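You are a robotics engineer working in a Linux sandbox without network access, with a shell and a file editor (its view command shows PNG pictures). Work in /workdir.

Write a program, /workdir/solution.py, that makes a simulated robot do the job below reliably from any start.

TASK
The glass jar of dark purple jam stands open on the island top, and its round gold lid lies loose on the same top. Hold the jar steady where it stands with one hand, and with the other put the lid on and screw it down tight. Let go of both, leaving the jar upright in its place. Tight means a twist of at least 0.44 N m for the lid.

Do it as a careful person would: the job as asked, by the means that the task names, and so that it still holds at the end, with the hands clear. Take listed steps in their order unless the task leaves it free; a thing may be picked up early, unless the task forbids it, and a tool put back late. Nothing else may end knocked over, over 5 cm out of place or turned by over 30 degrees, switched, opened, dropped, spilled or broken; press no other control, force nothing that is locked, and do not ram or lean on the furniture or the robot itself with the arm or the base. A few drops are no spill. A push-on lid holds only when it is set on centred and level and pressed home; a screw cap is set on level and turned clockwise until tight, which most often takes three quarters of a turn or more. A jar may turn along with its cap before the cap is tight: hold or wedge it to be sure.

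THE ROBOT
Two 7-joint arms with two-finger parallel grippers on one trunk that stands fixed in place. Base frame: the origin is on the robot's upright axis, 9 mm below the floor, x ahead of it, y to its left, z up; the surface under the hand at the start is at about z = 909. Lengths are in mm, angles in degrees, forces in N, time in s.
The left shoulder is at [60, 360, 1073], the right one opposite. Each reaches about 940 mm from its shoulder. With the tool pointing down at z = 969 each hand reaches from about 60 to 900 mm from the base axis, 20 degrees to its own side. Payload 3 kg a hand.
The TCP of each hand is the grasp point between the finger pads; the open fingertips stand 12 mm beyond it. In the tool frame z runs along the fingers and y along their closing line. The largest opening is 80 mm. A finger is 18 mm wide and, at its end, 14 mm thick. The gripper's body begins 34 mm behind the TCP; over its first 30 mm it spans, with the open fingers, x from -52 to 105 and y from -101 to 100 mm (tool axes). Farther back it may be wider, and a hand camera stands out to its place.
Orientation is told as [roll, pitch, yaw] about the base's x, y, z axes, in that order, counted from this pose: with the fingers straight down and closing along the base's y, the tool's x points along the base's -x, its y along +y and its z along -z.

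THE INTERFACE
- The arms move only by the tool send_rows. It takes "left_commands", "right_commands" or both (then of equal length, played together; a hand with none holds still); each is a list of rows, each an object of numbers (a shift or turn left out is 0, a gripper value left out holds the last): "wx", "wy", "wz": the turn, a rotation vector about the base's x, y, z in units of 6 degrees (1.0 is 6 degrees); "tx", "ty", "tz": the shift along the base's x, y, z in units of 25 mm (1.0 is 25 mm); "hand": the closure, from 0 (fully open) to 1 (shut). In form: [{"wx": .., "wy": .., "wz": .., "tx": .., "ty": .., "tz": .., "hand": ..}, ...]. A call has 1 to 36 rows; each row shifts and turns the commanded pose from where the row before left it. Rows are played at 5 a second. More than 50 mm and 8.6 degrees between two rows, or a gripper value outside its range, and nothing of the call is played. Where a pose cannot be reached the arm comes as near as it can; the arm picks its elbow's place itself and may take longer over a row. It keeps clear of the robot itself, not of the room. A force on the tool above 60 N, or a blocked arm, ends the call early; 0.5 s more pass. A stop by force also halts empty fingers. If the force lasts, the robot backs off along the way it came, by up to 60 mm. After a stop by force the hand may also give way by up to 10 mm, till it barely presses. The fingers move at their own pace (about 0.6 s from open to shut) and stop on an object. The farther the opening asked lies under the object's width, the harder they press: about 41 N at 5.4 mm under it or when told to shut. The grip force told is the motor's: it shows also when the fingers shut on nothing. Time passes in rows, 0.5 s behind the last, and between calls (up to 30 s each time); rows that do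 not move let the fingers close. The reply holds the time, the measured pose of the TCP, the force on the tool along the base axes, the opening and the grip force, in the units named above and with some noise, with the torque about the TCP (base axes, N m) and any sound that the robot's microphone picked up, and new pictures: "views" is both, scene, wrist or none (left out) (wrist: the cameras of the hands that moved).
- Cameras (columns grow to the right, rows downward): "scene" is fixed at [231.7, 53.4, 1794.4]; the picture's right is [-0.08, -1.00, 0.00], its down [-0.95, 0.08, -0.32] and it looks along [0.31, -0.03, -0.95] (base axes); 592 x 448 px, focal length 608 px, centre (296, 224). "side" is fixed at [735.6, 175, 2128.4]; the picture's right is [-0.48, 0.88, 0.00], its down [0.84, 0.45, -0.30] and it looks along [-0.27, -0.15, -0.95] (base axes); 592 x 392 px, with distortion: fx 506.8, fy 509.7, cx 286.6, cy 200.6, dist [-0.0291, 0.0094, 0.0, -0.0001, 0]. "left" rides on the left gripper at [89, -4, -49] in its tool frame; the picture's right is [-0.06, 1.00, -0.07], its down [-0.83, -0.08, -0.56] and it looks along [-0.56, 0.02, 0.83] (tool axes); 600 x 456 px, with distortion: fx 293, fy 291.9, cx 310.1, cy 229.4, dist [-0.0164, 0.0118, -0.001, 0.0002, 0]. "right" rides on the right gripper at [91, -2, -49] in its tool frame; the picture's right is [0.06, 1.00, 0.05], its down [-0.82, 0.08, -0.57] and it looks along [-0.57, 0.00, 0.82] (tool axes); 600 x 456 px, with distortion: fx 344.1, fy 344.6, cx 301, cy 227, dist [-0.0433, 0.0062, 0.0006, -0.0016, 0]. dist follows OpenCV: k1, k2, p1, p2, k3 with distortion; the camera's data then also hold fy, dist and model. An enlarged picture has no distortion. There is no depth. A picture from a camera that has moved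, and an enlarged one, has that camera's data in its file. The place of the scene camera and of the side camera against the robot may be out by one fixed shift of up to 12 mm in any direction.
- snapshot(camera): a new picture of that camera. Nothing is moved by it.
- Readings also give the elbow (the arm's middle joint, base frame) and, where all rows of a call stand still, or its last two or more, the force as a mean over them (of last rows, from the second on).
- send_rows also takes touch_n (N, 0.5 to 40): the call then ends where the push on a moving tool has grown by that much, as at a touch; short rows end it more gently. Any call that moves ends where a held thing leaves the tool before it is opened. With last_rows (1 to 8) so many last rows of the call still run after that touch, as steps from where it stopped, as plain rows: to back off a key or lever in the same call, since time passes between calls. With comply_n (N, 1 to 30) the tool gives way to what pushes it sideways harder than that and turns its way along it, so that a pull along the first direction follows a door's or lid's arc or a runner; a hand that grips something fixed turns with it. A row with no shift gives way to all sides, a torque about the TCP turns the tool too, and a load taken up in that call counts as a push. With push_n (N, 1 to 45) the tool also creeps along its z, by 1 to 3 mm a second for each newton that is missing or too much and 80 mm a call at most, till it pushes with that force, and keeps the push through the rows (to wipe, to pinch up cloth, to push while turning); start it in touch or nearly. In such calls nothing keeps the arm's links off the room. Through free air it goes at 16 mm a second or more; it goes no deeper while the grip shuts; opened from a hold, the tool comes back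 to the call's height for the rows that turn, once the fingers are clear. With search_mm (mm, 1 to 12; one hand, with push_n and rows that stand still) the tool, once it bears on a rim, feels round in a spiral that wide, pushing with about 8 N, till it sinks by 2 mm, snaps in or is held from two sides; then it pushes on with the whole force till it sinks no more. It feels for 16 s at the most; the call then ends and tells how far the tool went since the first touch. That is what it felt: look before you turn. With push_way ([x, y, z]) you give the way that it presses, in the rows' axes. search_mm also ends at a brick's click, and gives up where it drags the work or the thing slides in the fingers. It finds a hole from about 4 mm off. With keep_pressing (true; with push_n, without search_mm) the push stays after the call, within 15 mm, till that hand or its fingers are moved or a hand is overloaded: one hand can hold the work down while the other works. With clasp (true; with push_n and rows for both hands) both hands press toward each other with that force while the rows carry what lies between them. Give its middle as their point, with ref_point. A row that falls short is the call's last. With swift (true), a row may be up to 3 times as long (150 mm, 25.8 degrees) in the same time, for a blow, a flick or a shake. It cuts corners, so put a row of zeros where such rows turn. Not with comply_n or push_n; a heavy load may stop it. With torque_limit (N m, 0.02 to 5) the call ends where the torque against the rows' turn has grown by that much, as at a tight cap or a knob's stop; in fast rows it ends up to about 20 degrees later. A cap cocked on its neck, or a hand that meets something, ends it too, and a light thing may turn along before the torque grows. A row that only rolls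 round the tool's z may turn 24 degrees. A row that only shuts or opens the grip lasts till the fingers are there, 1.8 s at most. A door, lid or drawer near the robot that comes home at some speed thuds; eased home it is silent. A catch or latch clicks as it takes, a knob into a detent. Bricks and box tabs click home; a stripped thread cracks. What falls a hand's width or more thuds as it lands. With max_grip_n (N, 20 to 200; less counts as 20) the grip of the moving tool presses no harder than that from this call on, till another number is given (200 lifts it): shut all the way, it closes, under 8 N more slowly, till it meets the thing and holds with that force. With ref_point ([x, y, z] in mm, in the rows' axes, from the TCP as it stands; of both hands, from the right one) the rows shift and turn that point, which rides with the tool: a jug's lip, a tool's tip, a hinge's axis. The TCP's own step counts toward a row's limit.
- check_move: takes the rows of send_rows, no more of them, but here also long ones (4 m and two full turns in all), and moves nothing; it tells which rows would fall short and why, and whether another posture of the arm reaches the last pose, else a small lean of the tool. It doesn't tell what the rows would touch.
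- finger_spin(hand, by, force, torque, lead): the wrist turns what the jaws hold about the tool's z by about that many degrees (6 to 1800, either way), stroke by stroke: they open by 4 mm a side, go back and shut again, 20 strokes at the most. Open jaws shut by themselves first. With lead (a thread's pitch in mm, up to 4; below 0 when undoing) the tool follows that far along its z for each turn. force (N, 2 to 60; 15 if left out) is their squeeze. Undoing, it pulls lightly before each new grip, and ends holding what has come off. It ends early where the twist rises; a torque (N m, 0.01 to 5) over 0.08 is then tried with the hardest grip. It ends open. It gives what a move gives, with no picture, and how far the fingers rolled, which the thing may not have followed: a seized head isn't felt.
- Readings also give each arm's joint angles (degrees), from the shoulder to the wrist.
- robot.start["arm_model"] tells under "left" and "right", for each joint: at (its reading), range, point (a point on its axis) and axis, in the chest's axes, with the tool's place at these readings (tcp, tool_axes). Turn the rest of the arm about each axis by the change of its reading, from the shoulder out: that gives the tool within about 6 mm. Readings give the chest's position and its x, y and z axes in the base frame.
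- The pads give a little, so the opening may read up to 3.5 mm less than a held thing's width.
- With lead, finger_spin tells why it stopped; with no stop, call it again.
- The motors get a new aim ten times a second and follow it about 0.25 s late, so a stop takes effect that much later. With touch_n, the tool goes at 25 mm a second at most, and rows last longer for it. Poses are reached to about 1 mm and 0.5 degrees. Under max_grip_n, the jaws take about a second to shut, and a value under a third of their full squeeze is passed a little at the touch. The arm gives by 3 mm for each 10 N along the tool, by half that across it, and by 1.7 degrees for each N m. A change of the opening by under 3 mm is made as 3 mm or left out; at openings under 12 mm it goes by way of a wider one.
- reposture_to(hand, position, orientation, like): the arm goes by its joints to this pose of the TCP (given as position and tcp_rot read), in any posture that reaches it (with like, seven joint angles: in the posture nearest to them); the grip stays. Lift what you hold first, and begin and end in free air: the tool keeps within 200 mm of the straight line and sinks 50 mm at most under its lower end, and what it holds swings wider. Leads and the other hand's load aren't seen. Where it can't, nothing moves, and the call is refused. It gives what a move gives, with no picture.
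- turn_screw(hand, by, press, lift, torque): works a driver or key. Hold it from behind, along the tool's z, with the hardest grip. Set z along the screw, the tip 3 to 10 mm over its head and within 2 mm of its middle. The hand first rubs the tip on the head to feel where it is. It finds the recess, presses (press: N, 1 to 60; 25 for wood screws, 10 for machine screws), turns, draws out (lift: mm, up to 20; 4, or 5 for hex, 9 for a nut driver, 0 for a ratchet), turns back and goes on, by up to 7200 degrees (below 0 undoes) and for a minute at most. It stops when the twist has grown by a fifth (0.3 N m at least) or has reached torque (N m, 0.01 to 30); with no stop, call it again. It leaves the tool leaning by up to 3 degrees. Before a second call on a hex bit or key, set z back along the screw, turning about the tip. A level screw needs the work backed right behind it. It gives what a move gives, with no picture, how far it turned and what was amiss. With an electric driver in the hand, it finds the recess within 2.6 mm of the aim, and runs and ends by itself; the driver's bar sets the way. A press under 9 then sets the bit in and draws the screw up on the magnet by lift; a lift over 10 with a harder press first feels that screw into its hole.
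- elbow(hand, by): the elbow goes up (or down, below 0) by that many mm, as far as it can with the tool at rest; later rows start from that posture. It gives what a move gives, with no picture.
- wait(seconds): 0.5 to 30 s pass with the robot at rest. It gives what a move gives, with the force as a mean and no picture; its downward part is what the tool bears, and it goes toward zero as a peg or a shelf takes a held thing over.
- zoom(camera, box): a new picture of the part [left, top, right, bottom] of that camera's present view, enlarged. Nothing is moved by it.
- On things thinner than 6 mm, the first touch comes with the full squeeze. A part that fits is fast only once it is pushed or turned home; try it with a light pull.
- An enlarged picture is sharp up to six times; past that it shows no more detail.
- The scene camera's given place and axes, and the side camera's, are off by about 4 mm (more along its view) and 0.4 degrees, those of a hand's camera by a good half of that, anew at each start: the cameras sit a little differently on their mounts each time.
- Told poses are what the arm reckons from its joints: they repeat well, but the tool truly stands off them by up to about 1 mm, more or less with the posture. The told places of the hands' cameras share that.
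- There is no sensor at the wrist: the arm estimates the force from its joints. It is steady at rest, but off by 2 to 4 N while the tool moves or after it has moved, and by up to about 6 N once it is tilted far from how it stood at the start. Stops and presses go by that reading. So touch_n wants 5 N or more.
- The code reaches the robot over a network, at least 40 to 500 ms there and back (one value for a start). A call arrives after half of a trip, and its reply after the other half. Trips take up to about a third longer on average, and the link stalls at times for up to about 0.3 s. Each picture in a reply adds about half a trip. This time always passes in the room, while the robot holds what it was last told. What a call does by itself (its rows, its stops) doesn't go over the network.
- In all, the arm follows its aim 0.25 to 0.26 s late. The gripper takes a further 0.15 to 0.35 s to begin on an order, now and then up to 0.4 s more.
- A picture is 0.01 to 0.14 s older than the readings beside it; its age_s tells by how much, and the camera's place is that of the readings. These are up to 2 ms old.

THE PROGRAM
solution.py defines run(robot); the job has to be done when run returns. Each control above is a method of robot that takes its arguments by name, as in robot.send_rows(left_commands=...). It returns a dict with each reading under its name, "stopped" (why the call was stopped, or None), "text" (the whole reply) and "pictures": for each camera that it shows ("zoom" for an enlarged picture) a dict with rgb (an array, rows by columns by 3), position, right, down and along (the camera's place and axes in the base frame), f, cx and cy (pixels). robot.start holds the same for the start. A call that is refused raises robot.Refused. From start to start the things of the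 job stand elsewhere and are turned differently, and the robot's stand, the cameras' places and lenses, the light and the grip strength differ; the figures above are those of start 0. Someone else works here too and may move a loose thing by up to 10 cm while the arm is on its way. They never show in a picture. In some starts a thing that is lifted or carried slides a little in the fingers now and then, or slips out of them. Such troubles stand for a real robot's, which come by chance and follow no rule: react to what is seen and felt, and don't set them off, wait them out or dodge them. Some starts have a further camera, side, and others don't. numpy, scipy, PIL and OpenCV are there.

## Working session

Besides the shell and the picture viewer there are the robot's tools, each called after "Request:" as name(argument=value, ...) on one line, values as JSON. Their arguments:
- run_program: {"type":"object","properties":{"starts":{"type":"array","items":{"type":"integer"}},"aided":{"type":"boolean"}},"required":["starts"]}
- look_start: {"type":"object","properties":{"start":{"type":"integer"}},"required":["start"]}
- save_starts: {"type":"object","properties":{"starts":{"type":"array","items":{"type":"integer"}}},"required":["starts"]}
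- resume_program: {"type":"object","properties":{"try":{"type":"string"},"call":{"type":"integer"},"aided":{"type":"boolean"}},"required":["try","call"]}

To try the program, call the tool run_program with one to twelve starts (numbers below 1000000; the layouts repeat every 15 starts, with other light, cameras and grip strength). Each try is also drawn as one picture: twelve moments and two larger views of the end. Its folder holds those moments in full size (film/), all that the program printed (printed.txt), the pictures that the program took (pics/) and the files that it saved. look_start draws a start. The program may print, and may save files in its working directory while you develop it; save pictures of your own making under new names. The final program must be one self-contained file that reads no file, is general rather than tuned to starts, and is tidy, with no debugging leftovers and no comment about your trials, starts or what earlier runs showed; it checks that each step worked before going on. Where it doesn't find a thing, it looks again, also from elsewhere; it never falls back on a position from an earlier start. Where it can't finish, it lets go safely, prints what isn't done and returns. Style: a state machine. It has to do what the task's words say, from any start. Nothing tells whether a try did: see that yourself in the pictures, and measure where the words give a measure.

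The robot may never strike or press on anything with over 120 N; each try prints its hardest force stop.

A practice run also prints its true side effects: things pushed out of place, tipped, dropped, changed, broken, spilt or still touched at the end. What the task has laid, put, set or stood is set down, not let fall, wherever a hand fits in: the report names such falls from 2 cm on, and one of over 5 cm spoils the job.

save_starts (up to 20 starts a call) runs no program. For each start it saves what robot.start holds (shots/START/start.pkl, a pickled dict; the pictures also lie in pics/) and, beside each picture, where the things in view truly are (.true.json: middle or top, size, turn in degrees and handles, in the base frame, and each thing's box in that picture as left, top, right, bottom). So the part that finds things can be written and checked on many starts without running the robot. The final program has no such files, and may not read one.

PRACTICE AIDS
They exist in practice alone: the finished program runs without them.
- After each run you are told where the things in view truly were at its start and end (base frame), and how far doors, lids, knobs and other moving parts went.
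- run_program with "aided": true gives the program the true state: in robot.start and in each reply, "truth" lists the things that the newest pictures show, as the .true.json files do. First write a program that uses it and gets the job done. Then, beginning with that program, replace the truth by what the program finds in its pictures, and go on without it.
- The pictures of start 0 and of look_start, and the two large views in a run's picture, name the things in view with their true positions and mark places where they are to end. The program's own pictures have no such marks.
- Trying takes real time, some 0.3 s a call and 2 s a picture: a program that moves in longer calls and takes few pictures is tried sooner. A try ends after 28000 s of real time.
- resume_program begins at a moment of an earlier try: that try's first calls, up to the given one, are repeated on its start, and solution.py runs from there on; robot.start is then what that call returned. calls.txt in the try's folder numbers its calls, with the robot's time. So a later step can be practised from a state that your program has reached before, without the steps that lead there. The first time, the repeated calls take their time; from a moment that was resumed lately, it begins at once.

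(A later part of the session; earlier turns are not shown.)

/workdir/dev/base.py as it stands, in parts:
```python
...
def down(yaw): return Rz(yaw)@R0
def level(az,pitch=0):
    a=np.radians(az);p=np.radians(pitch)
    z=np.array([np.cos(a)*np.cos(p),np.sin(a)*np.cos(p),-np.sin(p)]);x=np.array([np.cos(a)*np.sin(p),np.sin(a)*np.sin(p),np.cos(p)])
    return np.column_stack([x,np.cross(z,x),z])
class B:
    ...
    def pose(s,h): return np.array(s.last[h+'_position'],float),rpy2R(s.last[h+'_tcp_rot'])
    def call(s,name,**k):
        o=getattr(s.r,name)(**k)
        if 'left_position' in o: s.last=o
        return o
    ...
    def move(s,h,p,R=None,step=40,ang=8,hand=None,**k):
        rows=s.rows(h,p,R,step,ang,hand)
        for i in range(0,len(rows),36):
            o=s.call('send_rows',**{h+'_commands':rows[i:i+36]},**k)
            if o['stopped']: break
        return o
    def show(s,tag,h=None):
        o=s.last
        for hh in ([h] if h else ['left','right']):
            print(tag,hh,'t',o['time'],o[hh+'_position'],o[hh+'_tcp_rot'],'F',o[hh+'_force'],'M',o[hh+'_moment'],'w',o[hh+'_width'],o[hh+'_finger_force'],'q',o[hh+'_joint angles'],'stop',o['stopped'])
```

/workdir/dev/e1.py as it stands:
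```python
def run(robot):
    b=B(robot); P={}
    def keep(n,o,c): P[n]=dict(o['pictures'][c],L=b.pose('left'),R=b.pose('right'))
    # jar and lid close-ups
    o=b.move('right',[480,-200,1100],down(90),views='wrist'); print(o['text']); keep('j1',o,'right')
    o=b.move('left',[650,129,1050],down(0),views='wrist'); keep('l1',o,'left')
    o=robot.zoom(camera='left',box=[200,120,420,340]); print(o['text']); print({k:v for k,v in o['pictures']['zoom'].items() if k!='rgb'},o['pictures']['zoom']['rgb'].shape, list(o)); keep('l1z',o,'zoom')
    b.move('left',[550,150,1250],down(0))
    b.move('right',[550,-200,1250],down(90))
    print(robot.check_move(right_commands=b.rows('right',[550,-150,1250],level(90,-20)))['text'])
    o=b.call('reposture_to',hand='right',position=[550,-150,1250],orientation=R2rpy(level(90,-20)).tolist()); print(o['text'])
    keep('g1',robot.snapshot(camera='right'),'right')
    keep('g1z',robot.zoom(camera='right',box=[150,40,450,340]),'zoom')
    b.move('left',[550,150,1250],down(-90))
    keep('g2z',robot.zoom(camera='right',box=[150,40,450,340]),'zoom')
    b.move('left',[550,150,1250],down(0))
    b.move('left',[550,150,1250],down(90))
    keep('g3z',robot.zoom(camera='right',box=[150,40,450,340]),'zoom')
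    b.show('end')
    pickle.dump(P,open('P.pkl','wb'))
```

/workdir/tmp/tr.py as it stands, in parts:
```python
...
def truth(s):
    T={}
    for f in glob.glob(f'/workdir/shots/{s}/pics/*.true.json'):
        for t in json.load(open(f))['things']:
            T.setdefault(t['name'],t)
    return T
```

View /workdir/tmp/a.png

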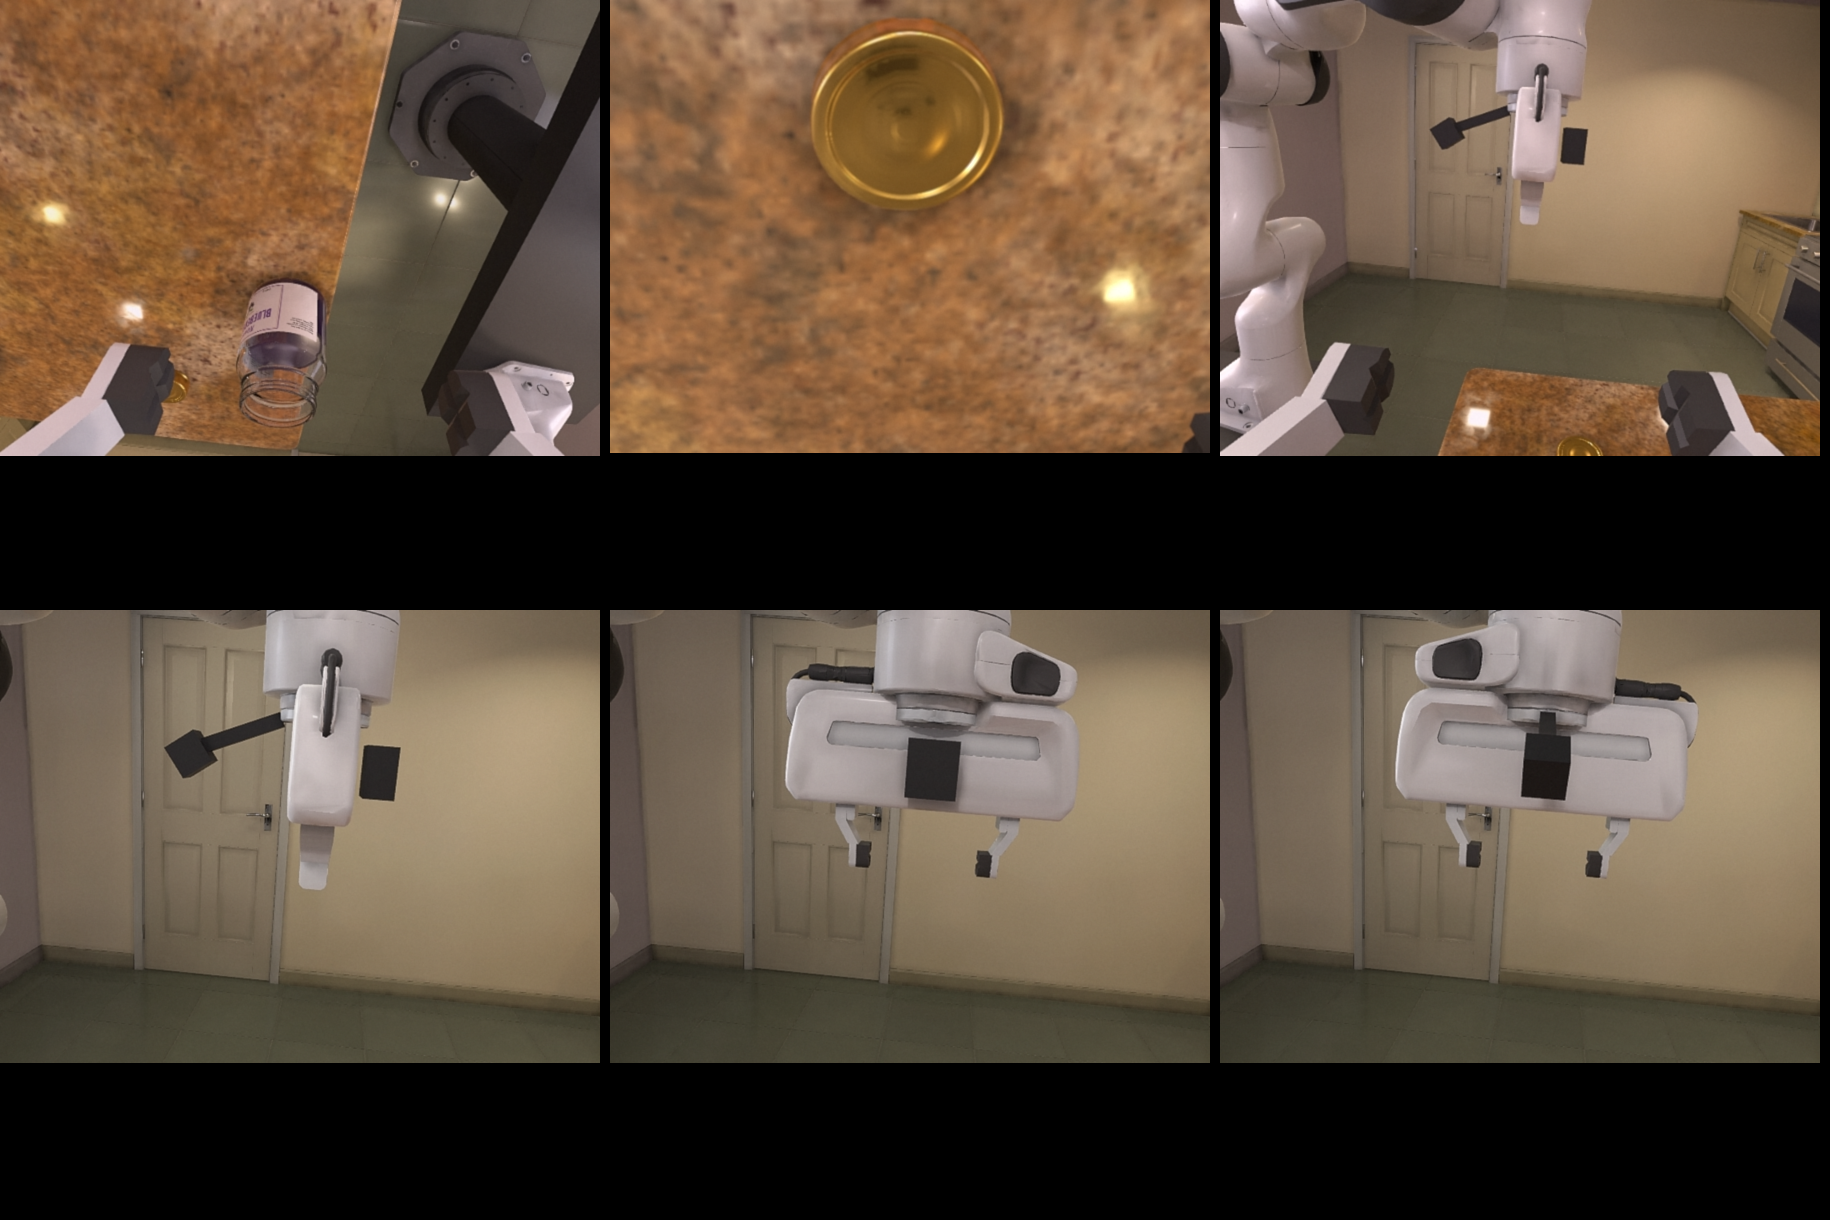

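```bash
cd /workdir; cat > tmp/m.py <<'E'
import pickle,numpy as np,cv2
P=pickle.load(open('runs/002_start0/P.pkl','rb'))
def ortho(k,ax,off):
    p=P[k];t,R=p['L']
    u,v=np.meshgrid(np.arange(-150,150,1/3),np.arange(-180,30,1/3))
    X=np.zeros(u.shape+(3,));X[...,ax]=u;X[...,2]=v;X[...,1-ax]=off
    W=X@R.T+t-p['position'];z=W@p['along']
    im=cv2.remap(p['rgb'],(W@p['right']/z*p['f']+p['cx']).astype('f'),(W@p['down']/z*p['f']+p['cy']).astype('f'),cv2.INTER_CUBIC)
    for a in range(-140,150,20):
        cv2.line(im,((a+150)*3,0),((a+150)*3,1000),(0,255,0),1);cv2.putText(im,str(a),((a+150)*3,620),0,.4,(255,255,0))
    for a in range(-180,30,20):
        cv2.line(im,(0,(a+180)*3),(1000,(a+180)*3),(0,255,0),1);cv2.putText(im,str(a),(0,(a+180)*3),0,.4,(255,255,0))
    return im
cv2.imwrite('tmp/a.png',np.hstack([ortho('g1z',0,-15),ortho('g2z',1,-40)])[...,::-1])
E
python3 tmp/m.py
```

```text
(no output)
```

View /workdir/tmp/a.png

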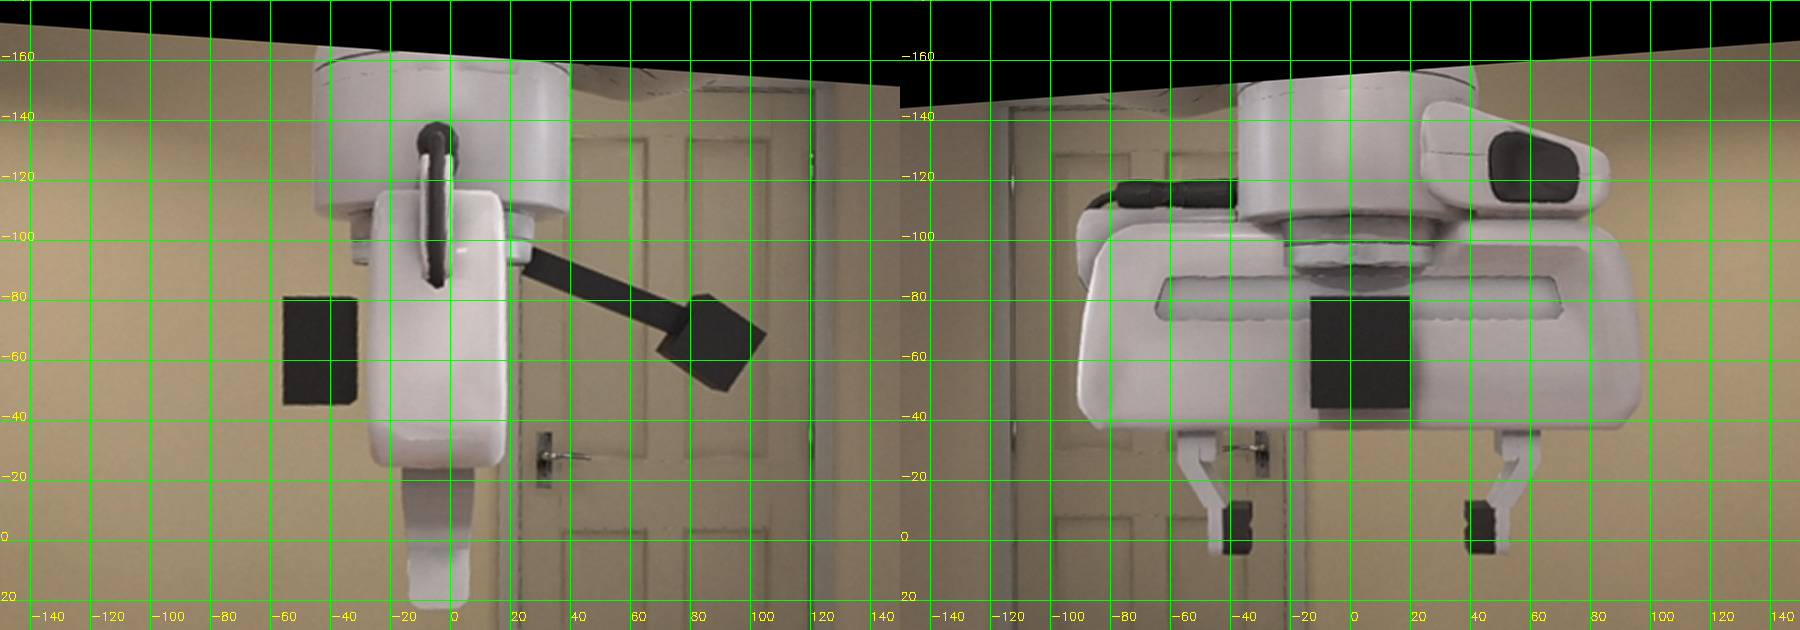

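```bash
cd /workdir; cat > dev/e2.py <<'E'
def find(o,n):
    T=o['truth']; T=T['things'] if isinstance(T,dict) else T
    return next((t for t in T if t['name']==n),None)
def run(robot):
    b=B(robot); P={}
    j=find(robot.start,'blueberry jam jar'); l=find(robot.start,'lid'); print(j,l)
    zt,top=j['foot_top_z']; c=np.array(j['centre'])
    az=np.degrees(np.arctan2(c[1]+360,c[0]-60))+52
    R=level(az); off=max(11,j['size'][0]/2-26)
    g=np.array([c[0],c[1],zt+58])-R[:,2]*off
    pre=g-R[:,2]*80
    b.move('left',[550,300,zt+300],down(0))
    print(robot.check_move(right_commands=b.rows('right',pre+[0,0,150],R))['text'])
    b.move('right',pre+[0,0,150],R,views='wrist'); b.show('hi','right')
    b.move('right',pre,R,step=20,views='wrist'); b.show('pre','right')
    b.move('right',g,R,step=8,views='wrist'); b.show('at','right')
    o=b.call('send_rows',right_commands=[{'hand':1}]*3,views='both'); b.show('shut','right'); print(find(o,'blueberry jam jar'))
    yc=az-180
    b.move('left',[c[0],c[1],top+130],down(yc)); b.show('above','left')
    for dy in range(-90,181,15):
        rows=[{'wz':dy/6}]+[{'tz':-5/25}]*30
        print(dy,robot.check_move(left_commands=rows)['text'][:400])
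    o=b.move('left',[c[0],c[1],top+2],down(yc),step=5,touch_n=10,views='both'); b.show('low','left');print(o['text'])
    for d in (10,20,30,40,50,0,-20,-30,-40,-50):
        o=b.move('left',[c[0],c[1],top+2],down(yc+d),ang=4,touch_n=10); b.show(f'turn {yc+d:.0f}','left')
    b.move('left',[c[0],c[1],top+2],down(yc),ang=4)
E
cat dev/base.py dev/e2.py > solution.py
```

```text
(no output)
```

Request:
run_program(starts=[6,8], aided=true)

```text
start 6: the program ran to its end; ended at 41 s after 38 calls; force stops 0; side effects: food is still touched; picture: runs/003_start6/film.png
truly, at the start (base frame, mm): blueberry jam jar middle [680.0, -93.0, 925.0], turned -89.0 degrees; lid middle [660.0, 132.0, 885.0], turned -39.0 degrees; felt pad middle [812.0, -206.0, 880.0], turned -88.0 degrees; felt pad middle [829.0, -235.0, 880.0], turned -51.0 degrees; felt pad middle [840.0, -190.0, 880.0], turned -14.0 degrees; felt pad backing card middle [843.0, -207.0, 879.0], turned -60.0 degrees
truly, at the end (base frame, mm): blueberry jam jar middle [680.0, -93.0, 925.0], turned -89.0 degrees; felt pad middle [812.0, -206.0, 880.0], turned -88.0 degrees; felt pad middle [840.0, -190.0, 880.0], turned -14.0 degrees; felt pad backing card middle [843.0, -207.0, 879.0], turned -60.0 degrees; felt pad middle [829.0, -235.0, 880.0], turned -51.0 degrees; felt pad middle [856.0, -219.0, 880.0], turned 23.0 degrees; left island drawer middle [726.0, -17.0, 728.0], slid to 0.0 (shut 0.0, open 321.0); lid middle [660.0, 132.0, 885.0], turned -39.0 degrees; bare wooden block middle [883.0, -289.0, 897.0], turned -136.0 degrees; jewelled tray foot middle [956.0, 137.0, 912.0], turned -75.0 degrees; felt pad middle [1022.0, 64.0, 895.0], turned 151.0 degrees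; gold wooden block middle [1018.0, -276.0, 897.0], turned -51.0 degrees; jewelled tray foot middle [1066.0, -183.0, 912.0], turned -73.0 degrees; bare wooden block middle [887.0, -442.0, 897.0], turned -52.0 degrees; felt pad middle [996.0, 147.0, 895.0], turned 114.0 degrees; small mirror tile middle [958.0, -422.0, 879.0], turned -49.0 degrees
truly, parts that move: left island drawer slides from 0 (shut) to 321 (open) mm: 0 at the start, 0 to 0 on the way, 0 at the end
q [26.2, 48.9, 16.9, 60.6, -13.2, 72.1, -63.0] stop None
time: 23.6
left_position: [679.9, -93.2, 973.2]
left_tcp_rot: [0.0, -0.1, -104.6]
left_force: [1.1, 0.4, 0.2]
left_moment: [0.01, 0.04, 0.09]
left_width: 80.0
left_finger_force: 0.0
left_joint angles: [26.2, 48.9, 16.9, 60.6, -13.2, 72.1, -63.0]
left_elbow: [309.9, 210.1, 1221.0]
right_position: [677.7, -103.4, 936.1]
right_tcp_rot: [-75.4, 89.7, -179.8]
right_force: [-0.8, 1.6, -0.7]
right_moment: [0.08, -0.02, 0.03]
right_width: 62.5
right_finger_force: 59.6
right_joint angles: [3.5, 34.4, 4.3, 112.3, 107.0, 76.3, 31.3]
right_elbow: [305.8, -339.1, 1287.0]
left joints allow a turn about the tool's z of: [150.0, -190.0]
chest position: [0.1, -0.0, 1073.1]
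chest axes: [[1.0, 0.0, 0.0], [0.0, 1.0, 0.0], [0.0, 0.0, 1.0]]
turn -95 left t 24.9 [680.1, -92.9, 973.3] [0.2, 0.3, -94.8] F [-0.7, -1.1, 0.4] M [0.21, -0.16, -0.14] w 80.0 0.2 q [27.3, 48.8, 15.2, 60.5, -12.4, 72.1, -53.5] stop None
turn -85 left t 26.1 [680.0, -93.2, 973.1] [0.0, -0.1, -84.5] F [0.2, -0.3, -0.2] M [0.09, -0.1, -0.19] w 80.0 0.2 q [28.0, 48.6, 13.8, 60.5, -10.8, 72.0, -43.9] stop None
turn -75 left t 27.2 [680.0, -93.1, 972.9] [-0.1, -0.1, -74.9] F [-0.2, 0.2, -0.4] M [0.1, -0.12, -0.15] w 80.0 0.1 q [28.8, 48.5, 12.4, 60.6, -9.6, 71.8, -34.8] stop None
turn -65 left t 28.4 [680.1, -93.0, 972.9] [-0.1, -0.1, -64.8] F [0.2, 0.8, 0.2] M [0.01, -0.12, 0.0] w 80.0 0.1 q [29.7, 48.3, 10.8, 60.6, -8.4, 71.7, -25.3] stop None
turn -55 left t 29.6 [680.2, -92.9, 972.7] [0.2, 0.1, -54.6] F [0.0, 0.3, -0.9] M [0.12, 0.02, -0.07] w 80.0 0.1 q [30.8, 48.2, 9.1, 60.6, -7.4, 71.7, -15.4] stop None
turn -105 left t 32.8 [680.3, -92.9, 972.6] [0.1, -0.1, -104.9] F [1.1, -0.3, 0.6] M [0.11, 0.14, 0.12] w 80.0 0.0 q [26.0, 48.9, 17.0, 60.9, -13.3, 71.8, -63.3] stop None
turn -125 left t 34.4 [680.0, -92.9, 973.9] [-0.2, 0.0, -124.6] F [0.4, 0.7, -0.4] M [0.09, 0.11, 0.0] w 80.0 0.1 q [24.5, 49.6, 20.0, 60.0, -15.8, 73.0, -82.1] stop None
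turn -135 left t 35.6 [679.4, -93.3, 972.4] [0.2, 0.0, -134.8] F [1.2, 0.5, -0.4] M [0.02, 0.1, -0.07] w 80.0 0.0 q [23.5, 49.5, 21.5, 60.9, -17.0, 72.3, -91.6] stop None
turn -145 left t 36.8 [680.1, -92.7, 972.7] [-0.2, 0.0, -144.5] F [0.5, 0.0, -0.3] M [0.11, 0.04, -0.09] w 80.0 0.0 q [22.9, 50.3, 22.9, 59.8, -18.2, 73.4, -101.0] stop None
turn -155 left t 38.0 [680.3, -92.5, 973.7] [0.1, 0.2, -154.9] F [2.0, 0.1, -0.3] M [0.14, 0.21, -0.02] w 80.0 0.1 q [21.9, 50.1, 24.5, 60.5, -19.6, 72.9, -110.8] stop None

start 8: the program ran to its end; ended at 42 s after 38 calls; force stops 0; side effects: food is still touched; picture: runs/003_start8/film.png
truly, at the start (base frame, mm): blueberry jam jar middle [700.0, -50.0, 1011.0], turned 148.0 degrees; lid middle [600.0, 191.0, 961.0], turned -62.0 degrees; felt pad middle [796.0, -221.0, 955.0], turned -101.0 degrees; felt pad middle [808.0, -187.0, 955.0], turned -138.0 degrees; bare wooden block middle [798.0, -329.0, 973.0], turned -56.0 degrees; felt pad middle [829.0, -233.0, 955.0], turned -27.0 degrees; felt pad backing card middle [829.0, -213.0, 953.0], turned -110.0 degrees; felt pad middle [841.0, -199.0, 955.0], turned -64.0 degrees
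truly, at the end (base frame, mm): blueberry jam jar middle [699.0, -50.0, 1011.0], turned 148.0 degrees; felt pad middle [808.0, -187.0, 955.0], turned -138.0 degrees; felt pad middle [796.0, -221.0, 955.0], turned -101.0 degrees; felt pad middle [841.0, -199.0, 955.0], turned -64.0 degrees; felt pad backing card middle [829.0, -213.0, 953.0], turned -110.0 degrees; felt pad middle [829.0, -233.0, 955.0], turned -27.0 degrees; left island drawer middle [673.0, -29.0, 788.0], slid to 0.0 (shut 0.0, open 352.0); lid middle [600.0, 191.0, 961.0], turned -62.0 degrees; bare wooden block middle [798.0, -329.0, 973.0], turned -56.0 degrees; jewelled tray foot middle [933.0, 130.0, 990.0], turned -77.0 degrees; felt pad middle [1001.0, 46.0, 971.0], turned 149.0 degrees; felt pad middle [977.0, 139.0, 971.0], turned 112.0 degrees; felt pad middle [1058.0, -119.0, 971.0], turned -174.0 degrees; jewelled tray foot middle [1038.0, -226.0, 990.0], turned -75.0 degrees; marble tray middle [1073.0, -22.0, 961.0], turned -73.0 degrees; gold wooden block middle [971.0, -335.0, 973.0], turned -73.0 degrees
truly, parts that move: left island drawer slides from 0 (shut) to 352 (open) mm: 0 at the start, 0 to 0 on the way, 0 at the end
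7, 13.1, 51.1, -9.4, 84.3, -65.9] stop None
time: 23.5
left_position: [699.0, -51.3, 1069.6]
left_tcp_rot: [-0.2, 0.1, -102.1]
left_force: [2.3, 0.5, -3.1]
left_moment: [0.01, 0.32, 0.01]
left_width: 80.0
left_finger_force: 0.1
left_joint angles: [25.9, 45.7, 13.1, 51.1, -9.4, 84.3, -65.9]
left_elbow: [305.9, 220.0, 1236.0]
right_position: [696.4, -64.1, 1010.3]
right_tcp_rot: [179.3, 90.0, 77.2]
right_force: [2.0, -1.5, -2.6]
right_moment: [0.76, -0.12, 0.26]
right_width: 78.0
right_finger_force: 31.8
right_joint angles: [4.1, 30.1, 8.0, 107.8, 105.2, 71.8, 39.1]
right_elbow: [288.0, -331.8, 1306.0]
left joints allow a turn about the tool's z of: [150.0, -190.0]
chest position: [-0.2, -0.1, 1072.9]
chest axes: [[1.0, 0.0, 0.0], [0.0, 1.0, 0.0], [0.0, 0.0, 1.0]]
turn -92 left t 25.0 [700.4, -50.8, 1070.3] [-0.2, -0.5, -92.3] F [1.0, -0.1, -1.2] M [0.04, 0.11, 0.03] w 80.0 0.1 q [26.3, 45.4, 12.0, 51.4, -8.1, 83.7, -56.7] stop None
turn -82 left t 26.2 [699.8, -49.8, 1070.7] [0.1, 0.2, -82.0] F [3.1, 0.6, -3.0] M [0.0, 0.29, 0.08] w 80.0 0.1 q [27.3, 45.1, 10.3, 51.6, -7.6, 83.8, -46.6] stop None
turn -72 left t 27.4 [700.1, -49.5, 1070.5] [0.1, 0.2, -72.3] F [2.1, -0.5, -1.7] M [0.07, 0.1, -0.09] w 80.0 0.1 q [27.9, 45.1, 9.0, 51.6, -6.6, 83.8, -37.2] stop None
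turn -62 left t 28.5 [700.5, -50.3, 1069.1] [-0.1, -0.3, -62.3] F [0.0, -1.2, -1.5] M [0.15, -0.13, -0.04] w 80.0 0.1 q [28.4, 44.9, 7.8, 52.2, -5.3, 83.1, -27.7] stop None
turn -52 left t 29.7 [699.9, -49.8, 1070.4] [0.0, 0.3, -52.2] F [2.3, 0.9, -2.2] M [-0.15, 0.16, -0.04] w 80.0 0.0 q [29.4, 45.3, 6.2, 50.9, -4.5, 84.2, -18.0] stop None
turn -102 left t 32.9 [699.4, -49.8, 1069.5] [0.2, -0.1, -102.1] F [1.6, 2.0, -1.8] M [-0.28, 0.16, -0.07] w 80.0 0.1 q [25.4, 44.9, 13.5, 52.6, -9.5, 83.1, -66.0] stop None
turn -122 left t 34.7 [699.8, -50.3, 1070.4] [0.1, -0.1, -122.1] F [0.5, 0.9, -3.3] M [-0.06, -0.08, -0.05] w 80.0 0.1 q [24.1, 45.5, 16.3, 51.9, -11.6, 83.8, -85.2] stop None
turn -132 left t 35.9 [700.6, -49.2, 1069.7] [0.1, 0.0, -132.0] F [1.2, 0.7, -1.7] M [-0.04, 0.1, -0.04] w 80.0 0.0 q [23.2, 45.6, 17.7, 52.1, -12.6, 83.7, -94.8] stop None
turn -142 left t 37.0 [699.6, -51.1, 1070.2] [-0.3, 0.2, -142.1] F [1.1, 1.5, -1.1] M [-0.12, -0.01, -0.04] w 80.0 0.0 q [23.2, 46.6, 18.9, 50.5, -14.0, 85.0, -104.4] stop None
turn -152 left t 38.4 [700.6, -49.7, 1069.8] [0.0, -0.2, -152.1] F [0.3, 0.1, -1.8] M [0.06, 0.11, -0.09] w 80.0 0.1 q [22.0, 46.5, 20.5, 51.1, -14.6, 84.6, -114.3] stop None
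```

```bash
cd /workdir; head -30 runs/003_start6/printed.txt | cut -c1-420; head -30 runs/003_start8/printed.txt | cut -c1-300
```

```text
{'name': 'blueberry jam jar', 'centre': [680.0, -93.0, 925.0], 'size': [65.0, 65.0, 93.0], 'yaw': -89.0, 'tilt': 0, 'foot_top_z': [878.0, 971.0]} {'name': 'lid', 'centre': [660.0, 132.0, 885.0], 'size': [55.0, 55.0, 13.0], 'yaw': -39.0, 'tilt': 0, 'foot_top_z': [878.0, 891.0]}
every row is in reach
hi right t 5.3 [657.8, -181.4, 1085.3] [152.1, 89.9, 47.2] F [-1.9, 0.4, -0.9] M [0.05, -0.22, 0.02] w 80.0 0.0 q [0.0, 13.7, -0.7, 121.2, 100.4, 80.2, 44.1] stop None
pre right t 7.7 [656.6, -180.3, 936.0] [127.7, 89.8, 22.9] F [-0.6, 0.8, -0.5] M [0.04, -0.2, 0.04] w 80.0 0.1 q [-1.2, 31.3, 0.1, 118.1, 101.9, 83.2, 29.7] stop None
at right t 10.4 [677.4, -103.8, 935.7] [0.9, 89.8, -103.8] F [-1.2, 0.2, -0.9] M [0.18, -0.06, -0.02] w 80.0 0.0 q [3.6, 34.3, 4.2, 112.5, 107.2, 76.1, 30.8] stop None
shut right t 12.1 [677.7, -103.4, 936.1] [-73.7, 89.7, -178.2] F [-1.0, 1.1, -0.5] M [0.13, -0.15, -0.03] w 62.5 60.2 q [3.5, 34.4, 4.3, 112.3, 107.0, 76.3, 31.2] stop None
{'name': 'blueberry jam jar', 'centre': [680.0, -94.0, 925.0], 'size': [65.0, 65.0, 93.0], 'yaw': -89.0, 'tilt': 0, 'foot_top_z': [878.0, 971.0]}
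above left t 16.1 [679.5, -93.3, 1100.8] [0.0, -0.1, -104.7] F [0.1, 0.6, -0.2] M [-0.01, 0.0, 0.07] w 80.0 0.0 q [30.8, 54.5, 16.3, 31.1, -13.2, 95.3, -65.5] stop None
-90 every row is in reach
-75 every row is in reach
-60 every row is in reach
-45 every row is in reach
-30 every row is in reach
-15 every row is in reach
0 every row is in reach
15 every row is in reach
30 every row is in reach
45 every row is in reach
60 every row is in reach
75 every row is in reach
90 every row is in reach
105 every row is in reach
120 every row is in reach
135 every row is in reach
150 every row is in reach
165 every row is in reach
180 every row is in reach
low left t 23.6 [679.9, -93.2, 973.2] [0.0, -0.1, -104.6] F [1.1, 0.4, 0.2] M [0.01, 0.04, 0.09] w 80.0 0.0 q [26.2, 48.9, 16.9, 60.6, -13.2, 72.1, -63.0] stop None
time: 23.6
left_position: [679.9, -93.2, 973.2]
{'name': 'blueberry jam jar', 'centre': [700.0, -50.0, 1011.0], 'size': [81.0, 81.0, 115.0], 'yaw': 148.0, 'tilt': 0, 'foot_top_z': [953.0, 1068.0]} {'name': 'lid', 'centre': [600.0, 191.0, 961.0], 'size': [69.0, 68.0, 16.0], 'yaw': -62.0, 'tilt': 0, 'foot_top_z': [953.0, 969.0]}
every row is in reach
hi right t 5.1 [680.8, -142.7, 1161.2] [149.1, 90.0, 46.7] F [2.3, -3.9, -2.6] M [0.43, 0.02, 0.27] w 80.0 0.1 q [0.0, 11.9, 3.8, 113.1, 98.7, 76.5, 53.9] stop None
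pre right t 7.3 [679.7, -142.2, 1012.1] [86.1, 90.0, -16.1] F [3.3, -3.1, -3.0] M [0.74, 0.03, 0.21] w 80.0 0.0 q [-0.8, 25.9, 4.2, 114.0, 100.6, 78.8, 38.7] stop None
at right t 9.9 [696.4, -64.0, 1010.4] [12.4, 90.0, -89.8] F [2.7, -4.2, -2.5] M [0.52, -0.03, 0.26] w 80.0 0.0 q [4.2, 30.0, 8.0, 107.7, 105.1, 71.7, 39.2] stop None
shut right t 12.1 [696.3, -63.9, 1010.4] [35.5, 90.0, -66.7] F [1.9, -3.1, -2.5] M [0.74, 0.02, 0.33] w 77.7 32.4 q [4.2, 30.0, 8.0, 107.8, 105.2, 71.7, 39.2] stop None
{'name': 'blueberry jam jar', 'centre': [699.0, -50.0, 1011.0], 'size': [81.0, 81.0, 115.0], 'yaw': 148.0, 'tilt': 0, 'foot_top_z': [953.0, 1068.0]}
above left t 15.5 [682.0, -7.9, 1204.1] [0.2, 0.2, -90.0] F [-0.3, -0.1, -0.9] M [0.16, -0.08, -0.07] w 80.0 0.0 q [26.9, 49.8, 14.4, 22.9, -11.8, 107.8, -57.3] stop None
-90 every row is in reach
-75 every row is in reach
-60 every row is in reach
-45 every row is in reach
-30 every row is in reach
-15 every row is in reach
0 every row is in reach
15 every row is in reach
30 every row is in reach
45 every row is in reach
60 every row is in reach
75 every row is in reach
90 every row is in reach
105 every row is in reach
120 every row is in reach
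135 every row is in reach
150 every row is in reach
165 every row is in reach
180 every row is in reach
low left t 23.5 [699.0, -51.3, 1069.6] [-0.2, 0.1, -102.1] F [2.3, 0.5, -3.1] M [0.01, 0.32, 0.01] w 80.0 0.1 q [25.9, 45.7, 13.1, 51.1, -9.4, 84.3, -65.9] stop None
time: 23.5
left_position: [699.0, -51.3, 1069.6]
```

View /workdir/runs/003_start8/film.png

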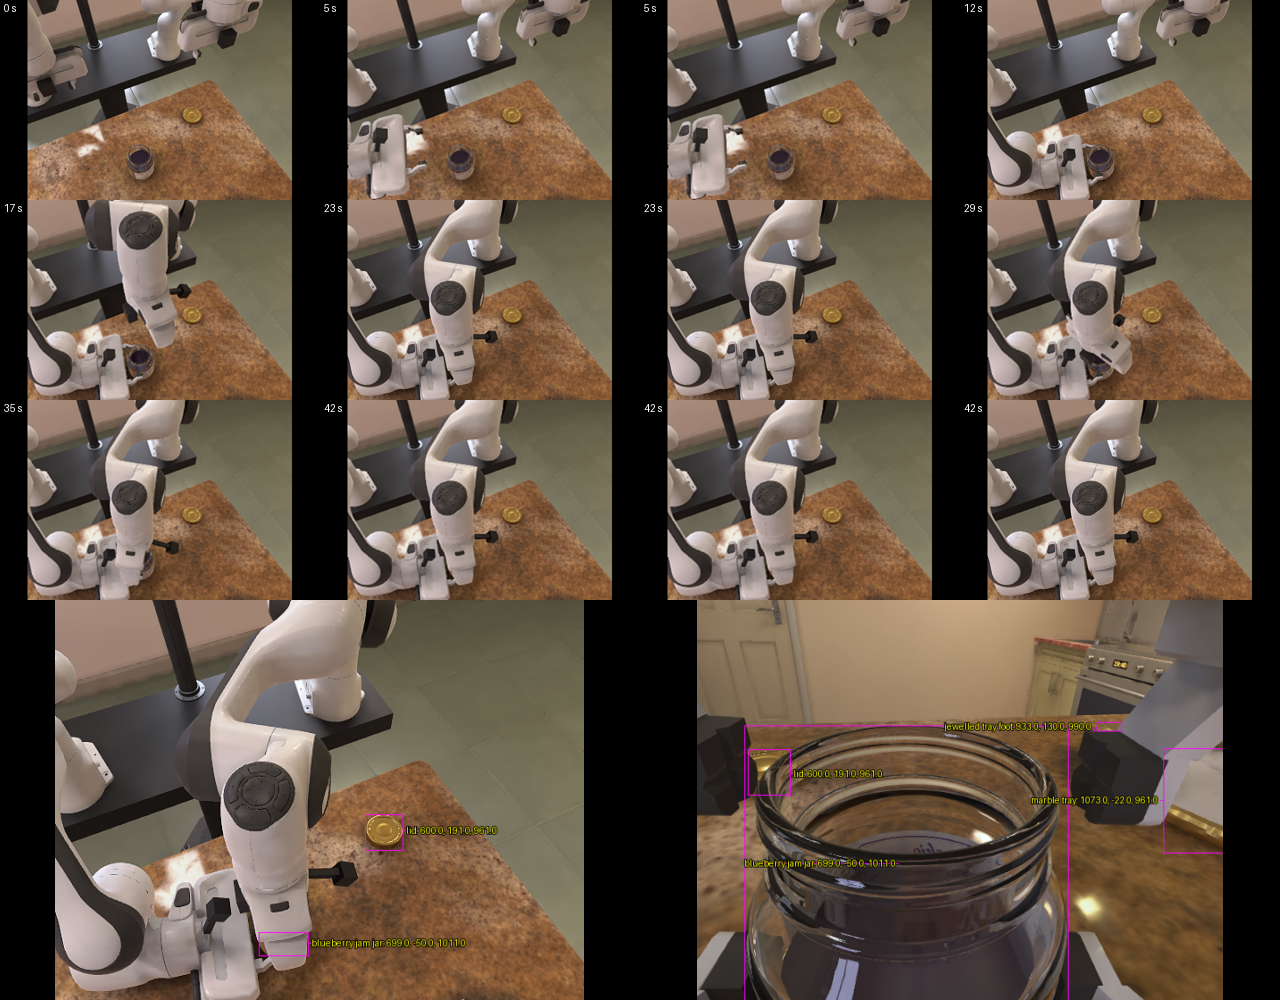

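```bash
cd /workdir; cat > tmp/ik2.py <<'E'
import sys;sys.path[:0]=['dev','tmp']
from base import *;from kin import *;from tr import *
def slack(sh,p):
    r=np.hypot(p[0]-sh[0],p[1]-sh[1])-88; return 719-np.hypot(r,p[2]+207-sh[2])
for s in range(15):
    d=pickle.load(open(f'shots/{s}/start.pkl','rb'))
    T=truth(s);j=T['blueberry jam jar'];l=T['lid'];zt,top=j['foot_top_z']
    print('start',s,j['centre'],l['centre'])
    for h,sg in(('right',-1),('left',1)):
        A=Arm(d['arm_model'][h],np.array([0,0,1073.]))
        osh=[60,-sg*360,1073]
        print('  holder',h,'lid hand slack at jar',round(slack(osh,[*j['centre'][:2],top+35])),'at lid',round(slack(osh,[*l['centre'][:2],zt+50])))
        if slack(osh,[*j['centre'][:2],top+35])<0: continue
        be=np.degrees(np.arctan2(j['centre'][1]-sg*360,j['centre'][0]-60))
        out=[]
        for da in [20,30,40,50,60,70]:
            R=level(be-sg*da);p=np.array([*j['centre'][:2],zt+58])-R[:,2]*12
            q,e=A.ik(p,R,[0,35,10,100,105,70,30],centre=0.3)
            m=np.minimum(q-A.rng[:,0],A.rng[:,1]-q).min()
            t,Q,P,_=A.fk(q)
            out.append(f'{da}:m{m:.0f} q4={q[3]:.0f} q5={q[4]:.0f} q6={q[5]:.0f} w{P[4][2]-zt:.0f}' if e<1 else f'{da}:-')
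        print('      ',' | '.join(out))
E
python3 tmp/ik2.py
```

```text
start 0 [493.0, -34.0, 963.0] [643.0, 129.0, 917.0]
  holder right lid hand slack at jar 188 at lid 172
       20:m17 q4=152 q5=147 q6=69 w145 | 30:m25 q4=149 q5=131 q6=71 w144 | 40:m30 q4=144 q5=117 q6=73 w141 | 50:m35 q4=139 q5=104 q6=77 w139 | 60:m41 q4=133 q5=93 q6=81 w136 | 70:m47 q4=127 q5=83 q6=87 w134
  holder left lid hand slack at jar 228 at lid 40
       20:m19 q4=143 q5=145 q6=62 w146 | 30:m33 q4=140 q5=131 q6=64 w144 | 40:m37 q4=137 q5=117 q6=68 w141 | 50:m42 q4=132 q5=104 q6=72 w138 | 60:m48 q4=126 q5=92 q6=77 w134 | 70:m55 q4=119 q5=83 q6=84 w131
start 1 [588.0, -295.0, 934.0] [577.0, 167.0, 892.0]
  holder right lid hand slack at jar -49 at lid 250
  holder left lid hand slack at jar 250 at lid 65
       20:m34 q4=80 q5=129 q6=27 w146 | 30:m37 q4=80 q5=109 q6=32 w141 | 40:m39 q4=77 q5=97 q6=42 w130 | 50:m38 q4=71 q5=89 q6=55 w119 | 60:m33 q4=59 q5=83 q6=67 w108 | 70:m18 q4=31 q5=76 q6=81 w90
start 2 [755.0, -102.0, 944.0] [584.0, 142.0, 903.0]
  holder right lid hand slack at jar -45 at lid 233
  holder left lid hand slack at jar 46 at lid 76
       20:m33 q4=83 q5=131 q6=28 w146 | 30:m40 q4=82 q5=111 q6=33 w141 | 40:m42 q4=80 q5=99 q6=43 w130 | 50:m41 q4=74 q5=90 q6=55 w120 | 60:m36 q4=63 q5=84 q6=68 w109 | 70:m25 q4=43 q5=80 q6=81 w96
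start 3 [687.0, 93.0, 958.0] [568.0, 170.0, 915.0]
  holder right lid hand slack at jar 100 at lid 255
       20:m26 q4=100 q5=138 q6=36 w146 | 30:m45 q4=99 q5=119 q6=38 w144 | 40:m51 q4=97 q5=105 q6=46 w136 | 50:m51 q4=92 q5=94 q6=56 w127 | 60:m48 q4=84 q5=86 q6=67 w119 | 70:m43 q4=74 q5=80 q6=79 w112
  holder left lid hand slack at jar 11 at lid 66
       20:m21 q4=123 q5=143 q6=51 w146 | 30:m36 q4=121 q5=128 q6=53 w144 | 40:m50 q4=118 q5=114 q6=58 w140 | 50:m61 q4=113 q5=102 q6=65 w134 | 60:m63 q4=107 q5=92 q6=73 w129 | 70:m58 q4=99 q5=84 q6=82 w124
start 4 [676.0, -191.0, 907.0] [695.0, 58.0, 864.0]
  holder right lid hand slack at jar -30 at lid 102
  holder left lid hand slack at jar 154 at lid 46
       20:m33 q4=84 q5=130 q6=31 w146 | 30:m36 q4=83 q5=112 q6=35 w143 | 40:m38 q4=80 q5=99 q6=44 w134 | 50:m38 q4=74 q5=91 q6=56 w123 | 60:m33 q4=63 q5=84 q6=68 w113 | 70:m23 q4=43 q5=80 q6=81 w100
start 5 [683.0, -15.0, 1014.0] [721.0, 126.0, 966.0]
  holder right lid hand slack at jar 37 at lid 90
       20:m20 q4=117 q5=144 q6=46 w145 | 30:m37 q4=115 q5=127 q6=48 w142 | 40:m51 q4=113 q5=113 q6=54 w135 | 50:m63 q4=108 q5=101 q6=62 w128 | 60:m64 q4=102 q5=91 q6=71 w122 | 70:m59 q4=93 q5=83 q6=81 w116
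  holder left lid hand slack at jar 51 at lid -27
       20:m21 q4=114 q5=143 q6=44 w146 | 30:m38 q4=112 q5=126 q6=45 w142 | 40:m53 q4=109 q5=111 q6=52 w135 | 50:m64 q4=105 q5=99 q6=60 w127 | 60:m61 q4=98 q5=90 q6=70 w120 | 70:m56 q4=89 q5=82 q6=80 w114
start 6 [680.0, -93.0, 925.0] [660.0, 132.0, 885.0]
  holder right lid hand slack at jar 25 at lid 162
       20:m23 q4=123 q5=141 q6=50 w145 | 30:m37 q4=121 q5=127 q6=53 w145 | 40:m51 q4=118 q5=113 q6=58 w141 | 50:m61 q4=113 q5=102 q6=65 w136 | 60:m60 q4=107 q5=92 q6=74 w131 | 70:m56 q4=99 q5=84 q6=82 w126
  holder left lid hand slack at jar 115 at lid 28
       20:m27 q4=101 q5=137 q6=37 w145 | 30:m45 q4=99 q5=119 q6=39 w145 | 40:m48 q4=97 q5=105 q6=47 w138 | 50:m49 q4=92 q5=94 q6=57 w130 | 60:m46 q4=85 q5=86 q6=68 w122 | 70:m41 q4=74 q5=80 q6=79 w114
start 7 [754.0, -110.0, 1011.0] [663.0, 201.0, 962.0]
  holder right lid hand slack at jar -67 at lid 166
  holder left lid hand slack at jar 28 at lid -30
       20:m31 q4=83 q5=133 q6=26 w146 | 30:m45 q4=83 q5=111 q6=30 w139 | 40:m47 q4=81 q5=98 q6=41 w126 | 50:m46 q4=75 q5=89 q6=54 w114 | 60:m41 q4=64 q5=84 q6=67 w104 | 70:m31 q4=45 q5=79 q6=80 w92
start 8 [700.0, -50.0, 1011.0] [600.0, 191.0, 961.0]
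  holder right lid hand slack at jar 6 at lid 222
       20:m20 q4=118 q5=144 q6=47 w145 | 30:m36 q4=116 q5=128 q6=49 w142 | 40:m51 q4=113 q5=113 q6=55 w136 | 50:m63 q4=108 q5=101 q6=63 w129 | 60:m63 q4=102 q5=91 q6=71 w122 | 70:m59 q4=93 q5=83 q6=81 w117
  holder left lid hand slack at jar 52 at lid 22
       20:m23 q4=105 q5=141 q6=38 w146 | 30:m42 q4=104 q5=122 q6=40 w142 | 40:m57 q4=101 q5=107 q6=47 w134 | 50:m58 q4=97 q5=96 q6=57 w125 | 60:m55 q4=90 q5=88 q6=68 w117 | 70:m50 q4=80 q5=81 q6=79 w110
start 9 [542.0, 160.0, 906.0] [689.0, 247.0, 862.0]
  holder right lid hand slack at jar 267 at lid 167
       20:m27 q4=114 q5=137 q6=43 w143 | 30:m42 q4=112 q5=122 q6=44 w146 | 40:m52 q4=109 q5=108 q6=50 w142 | 50:m52 q4=105 q5=96 q6=59 w136 | 60:m51 q4=98 q5=87 q6=68 w130 | 70:m47 q4=89 q5=79 q6=78 w124
  holder left lid hand slack at jar 85 at lid -68
       20:m22 q4=152 q5=141 q6=71 w146 | 30:m25 q4=149 q5=128 q6=73 w146 | 40:m29 q4=145 q5=115 q6=76 w144 | 50:m34 q4=140 q5=103 q6=79 w143 | 60:m40 q4=134 q5=93 q6=83 w140 | 70:m47 q4=127 q5=83 q6=88 w138
start 10 [586.0, 1.0, 1004.0] [678.0, 203.0, 959.0]
  holder right lid hand slack at jar 126 at lid 153
       20:m17 q4=134 q5=147 q6=56 w144 | 30:m33 q4=131 q5=131 q6=59 w141 | 40:m46 q4=128 q5=117 q6=63 w137 | 50:m51 q4=123 q5=104 q6=69 w132 | 60:m57 q4=117 q5=93 q6=76 w128 | 70:m64 q4=110 q5=84 q6=83 w124
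  holder left lid hand slack at jar 125 at lid -41
       20:m17 q4=134 q5=147 q6=56 w145 | 30:m33 q4=132 q5=131 q6=59 w141 | 40:m46 q4=128 q5=117 q6=63 w137 | 50:m51 q4=123 q5=104 q6=69 w133 | 60:m57 q4=117 q5=93 q6=76 w128 | 70:m64 q4=110 q5=84 q6=83 w124
start 11 [522.0, -380.0, 908.0] [624.0, 17.0, 867.0]
  holder right lid hand slack at jar -75 at lid 145
  holder left lid hand slack at jar 325 at lid 127
       20:m28 q4=69 q5=123 q6=26 w146 | 30:m31 q4=68 q5=106 q6=33 w138 | 40:m32 q4=65 q5=95 q6=44 w125 | 50:m29 q4=55 q5=88 q6=56 w113 | 60:m15 q4=30 q5=80 q6=70 w94 | 70:-
start 12 [718.0, -61.0, 1030.0] [704.0, 74.0, 984.0]
  holder right lid hand slack at jar -18 at lid 82
  holder left lid hand slack at jar 36 at lid 12
       20:m24 q4=100 q5=140 q6=35 w146 | 30:m44 q4=99 q5=120 q6=37 w140 | 40:m59 q4=97 q5=105 q6=45 w130 | 50:m58 q4=92 q5=95 q6=56 w121 | 60:m54 q4=84 q5=87 q6=67 w112 | 70:m49 q4=73 q5=81 q6=79 w105
start 13 [649.0, -149.0, 898.0] [614.0, 98.0, 857.0]
  holder right lid hand slack at jar 19 at lid 193
       20:m24 q4=132 q5=140 q6=56 w145 | 30:m37 q4=129 q5=127 q6=60 w146 | 40:m48 q4=126 q5=115 q6=64 w143 | 50:m53 q4=121 q5=103 q6=70 w140 | 60:m59 q4=115 q5=93 q6=77 w136 | 70:m58 q4=108 q5=84 q6=84 w132
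  holder left lid hand slack at jar 169 at lid 87
       20:m30 q4=97 q5=134 q6=36 w144 | 30:m41 q4=95 q5=116 q6=38 w145 | 40:m43 q4=93 q5=103 q6=46 w139 | 50:m44 q4=88 q5=93 q6=57 w130 | 60:m41 q4=80 q5=86 q6=68 w122 | 70:m36 q4=68 q5=80 q6=80 w114
start 14 [546.0, -67.0, 951.0] [674.0, 99.0, 906.0]
  holder right lid hand slack at jar 134 at lid 134
       20:m18 q4=146 q5=146 q6=66 w146 | 30:m31 q4=143 q5=131 q6=68 w144 | 40:m34 q4=140 q5=117 q6=71 w142 | 50:m39 q4=135 q5=105 q6=75 w139 | 60:m45 q4=129 q5=93 q6=80 w136 | 70:m52 q4=122 q5=84 q6=86 w133
  holder left lid hand slack at jar 210 at lid 35
       20:m21 q4=130 q5=143 q6=52 w146 | 30:m36 q4=127 q5=128 q6=55 w145 | 40:m50 q4=124 q5=114 q6=59 w141 | 50:m54 q4=120 q5=102 q6=66 w137 | 60:m60 q4=114 q5=91 q6=73 w132 | 70:m61 q4=106 q5=82 q6=81 w127
```

```bash
cd /workdir; cat > dev/e3.py <<'E'
def find(o,n):
    T=o['truth']; T=T['things'] if isinstance(T,dict) else T
    return next((t for t in T if t['name']==n),None)
def run(robot):
    b=B(robot)
    def tr(tag,cam='right'):
        o=robot.snapshot(camera=cam); print('   TRUTH',tag,find(o,'lid'),find(o,'blueberry jam jar'))
    def extra(o):
        print('   ',[l for l in o['text'].split('\n') if not l.startswith(('left','right','time','chest'))])
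    j=find(robot.start,'blueberry jam jar'); l=find(robot.start,'lid'); print(j,l)
    zt,top=j['foot_top_z']; c=np.array(j['centre']); lc=np.array(l['centre'])
    az=np.degrees(np.arctan2(c[1]+360,c[0]-60))+52
    yc=az-180
    b.move('left',[lc[0],lc[1],zt+80],down(yc+45),views='wrist')
    b.move('left',[lc[0],lc[1],zt+25],down(yc+45),step=15,views='wrist')
    o=b.move('left',[lc[0],lc[1],zt+5],down(yc+45),step=2,touch_n=6); b.show('touch','left'); extra(o)
    b.move('left',[lc[0],lc[1],zt+14],down(yc+45)); b.show('up','left')
    o=b.call('send_rows',left_commands=[{'hand':1}]*2,views='wrist'); b.show('shut','left'); extra(o)
    b.move('left',[lc[0],lc[1],zt+30],down(yc+45),step=8); tr('lifted','left')
    R=level(az); off=max(11,j['size'][0]/2-26)
    g=np.array([c[0],c[1],zt+58])-R[:,2]*off
    pre=g-R[:,2]*80
    b.move('right',pre+[0,0,150],R)
    b.move('right',pre,R,step=20,views='wrist')
    b.move('right',g,R,step=8,views='wrist'); b.show('at','right')
    o=b.call('send_rows',right_commands=[{'hand':1}]*3,views='wrist'); b.show('shut','right')
    b.move('left',[lc[0],lc[1],top+40],down(yc+45))
    b.move('left',[c[0],c[1],top+40],down(yc+45),step=25); 
    b.move('left',[c[0],c[1],top+22],down(yc+45),step=10); b.show('above','left'); tr('above'); robot.snapshot(camera='left')
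    o=b.move('left',[c[0],c[1],top-5],down(yc+45),step=1.5,touch_n=6); b.show('on'); extra(o); tr('on')
    for k in range(7):
        for i in range(3):
            o=b.call('send_rows',left_commands=[{'wz':-1}]*5,push_n=6,torque_limit=0.7); b.show(f'turn {k} {i}'); extra(o)
            if o['stopped']: break
        tr('stroke')
        if o['stopped']:
            for i in range(3):
                b.call('wait',seconds=0.5); b.show('wait')
            break
        b.call('send_rows',left_commands=[{'hand':0}]); 
        p,_=b.pose('left'); b.move('left',p,down(yc+45)); tr('free')
        b.call('send_rows',left_commands=[{'hand':1}]); b.show('regrip','left')
    b.call('send_rows',left_commands=[{'hand':0}]); b.show('open')
    p,_=b.pose('left'); b.move('left',p+[0,0,40],step=10); tr('end')
    b.call('send_rows',right_commands=[{'hand':0}])
    b.move('right',pre,R,step=10,views='both')
E
cat dev/base.py dev/e3.py > solution.py
```

```text
(no output)
```

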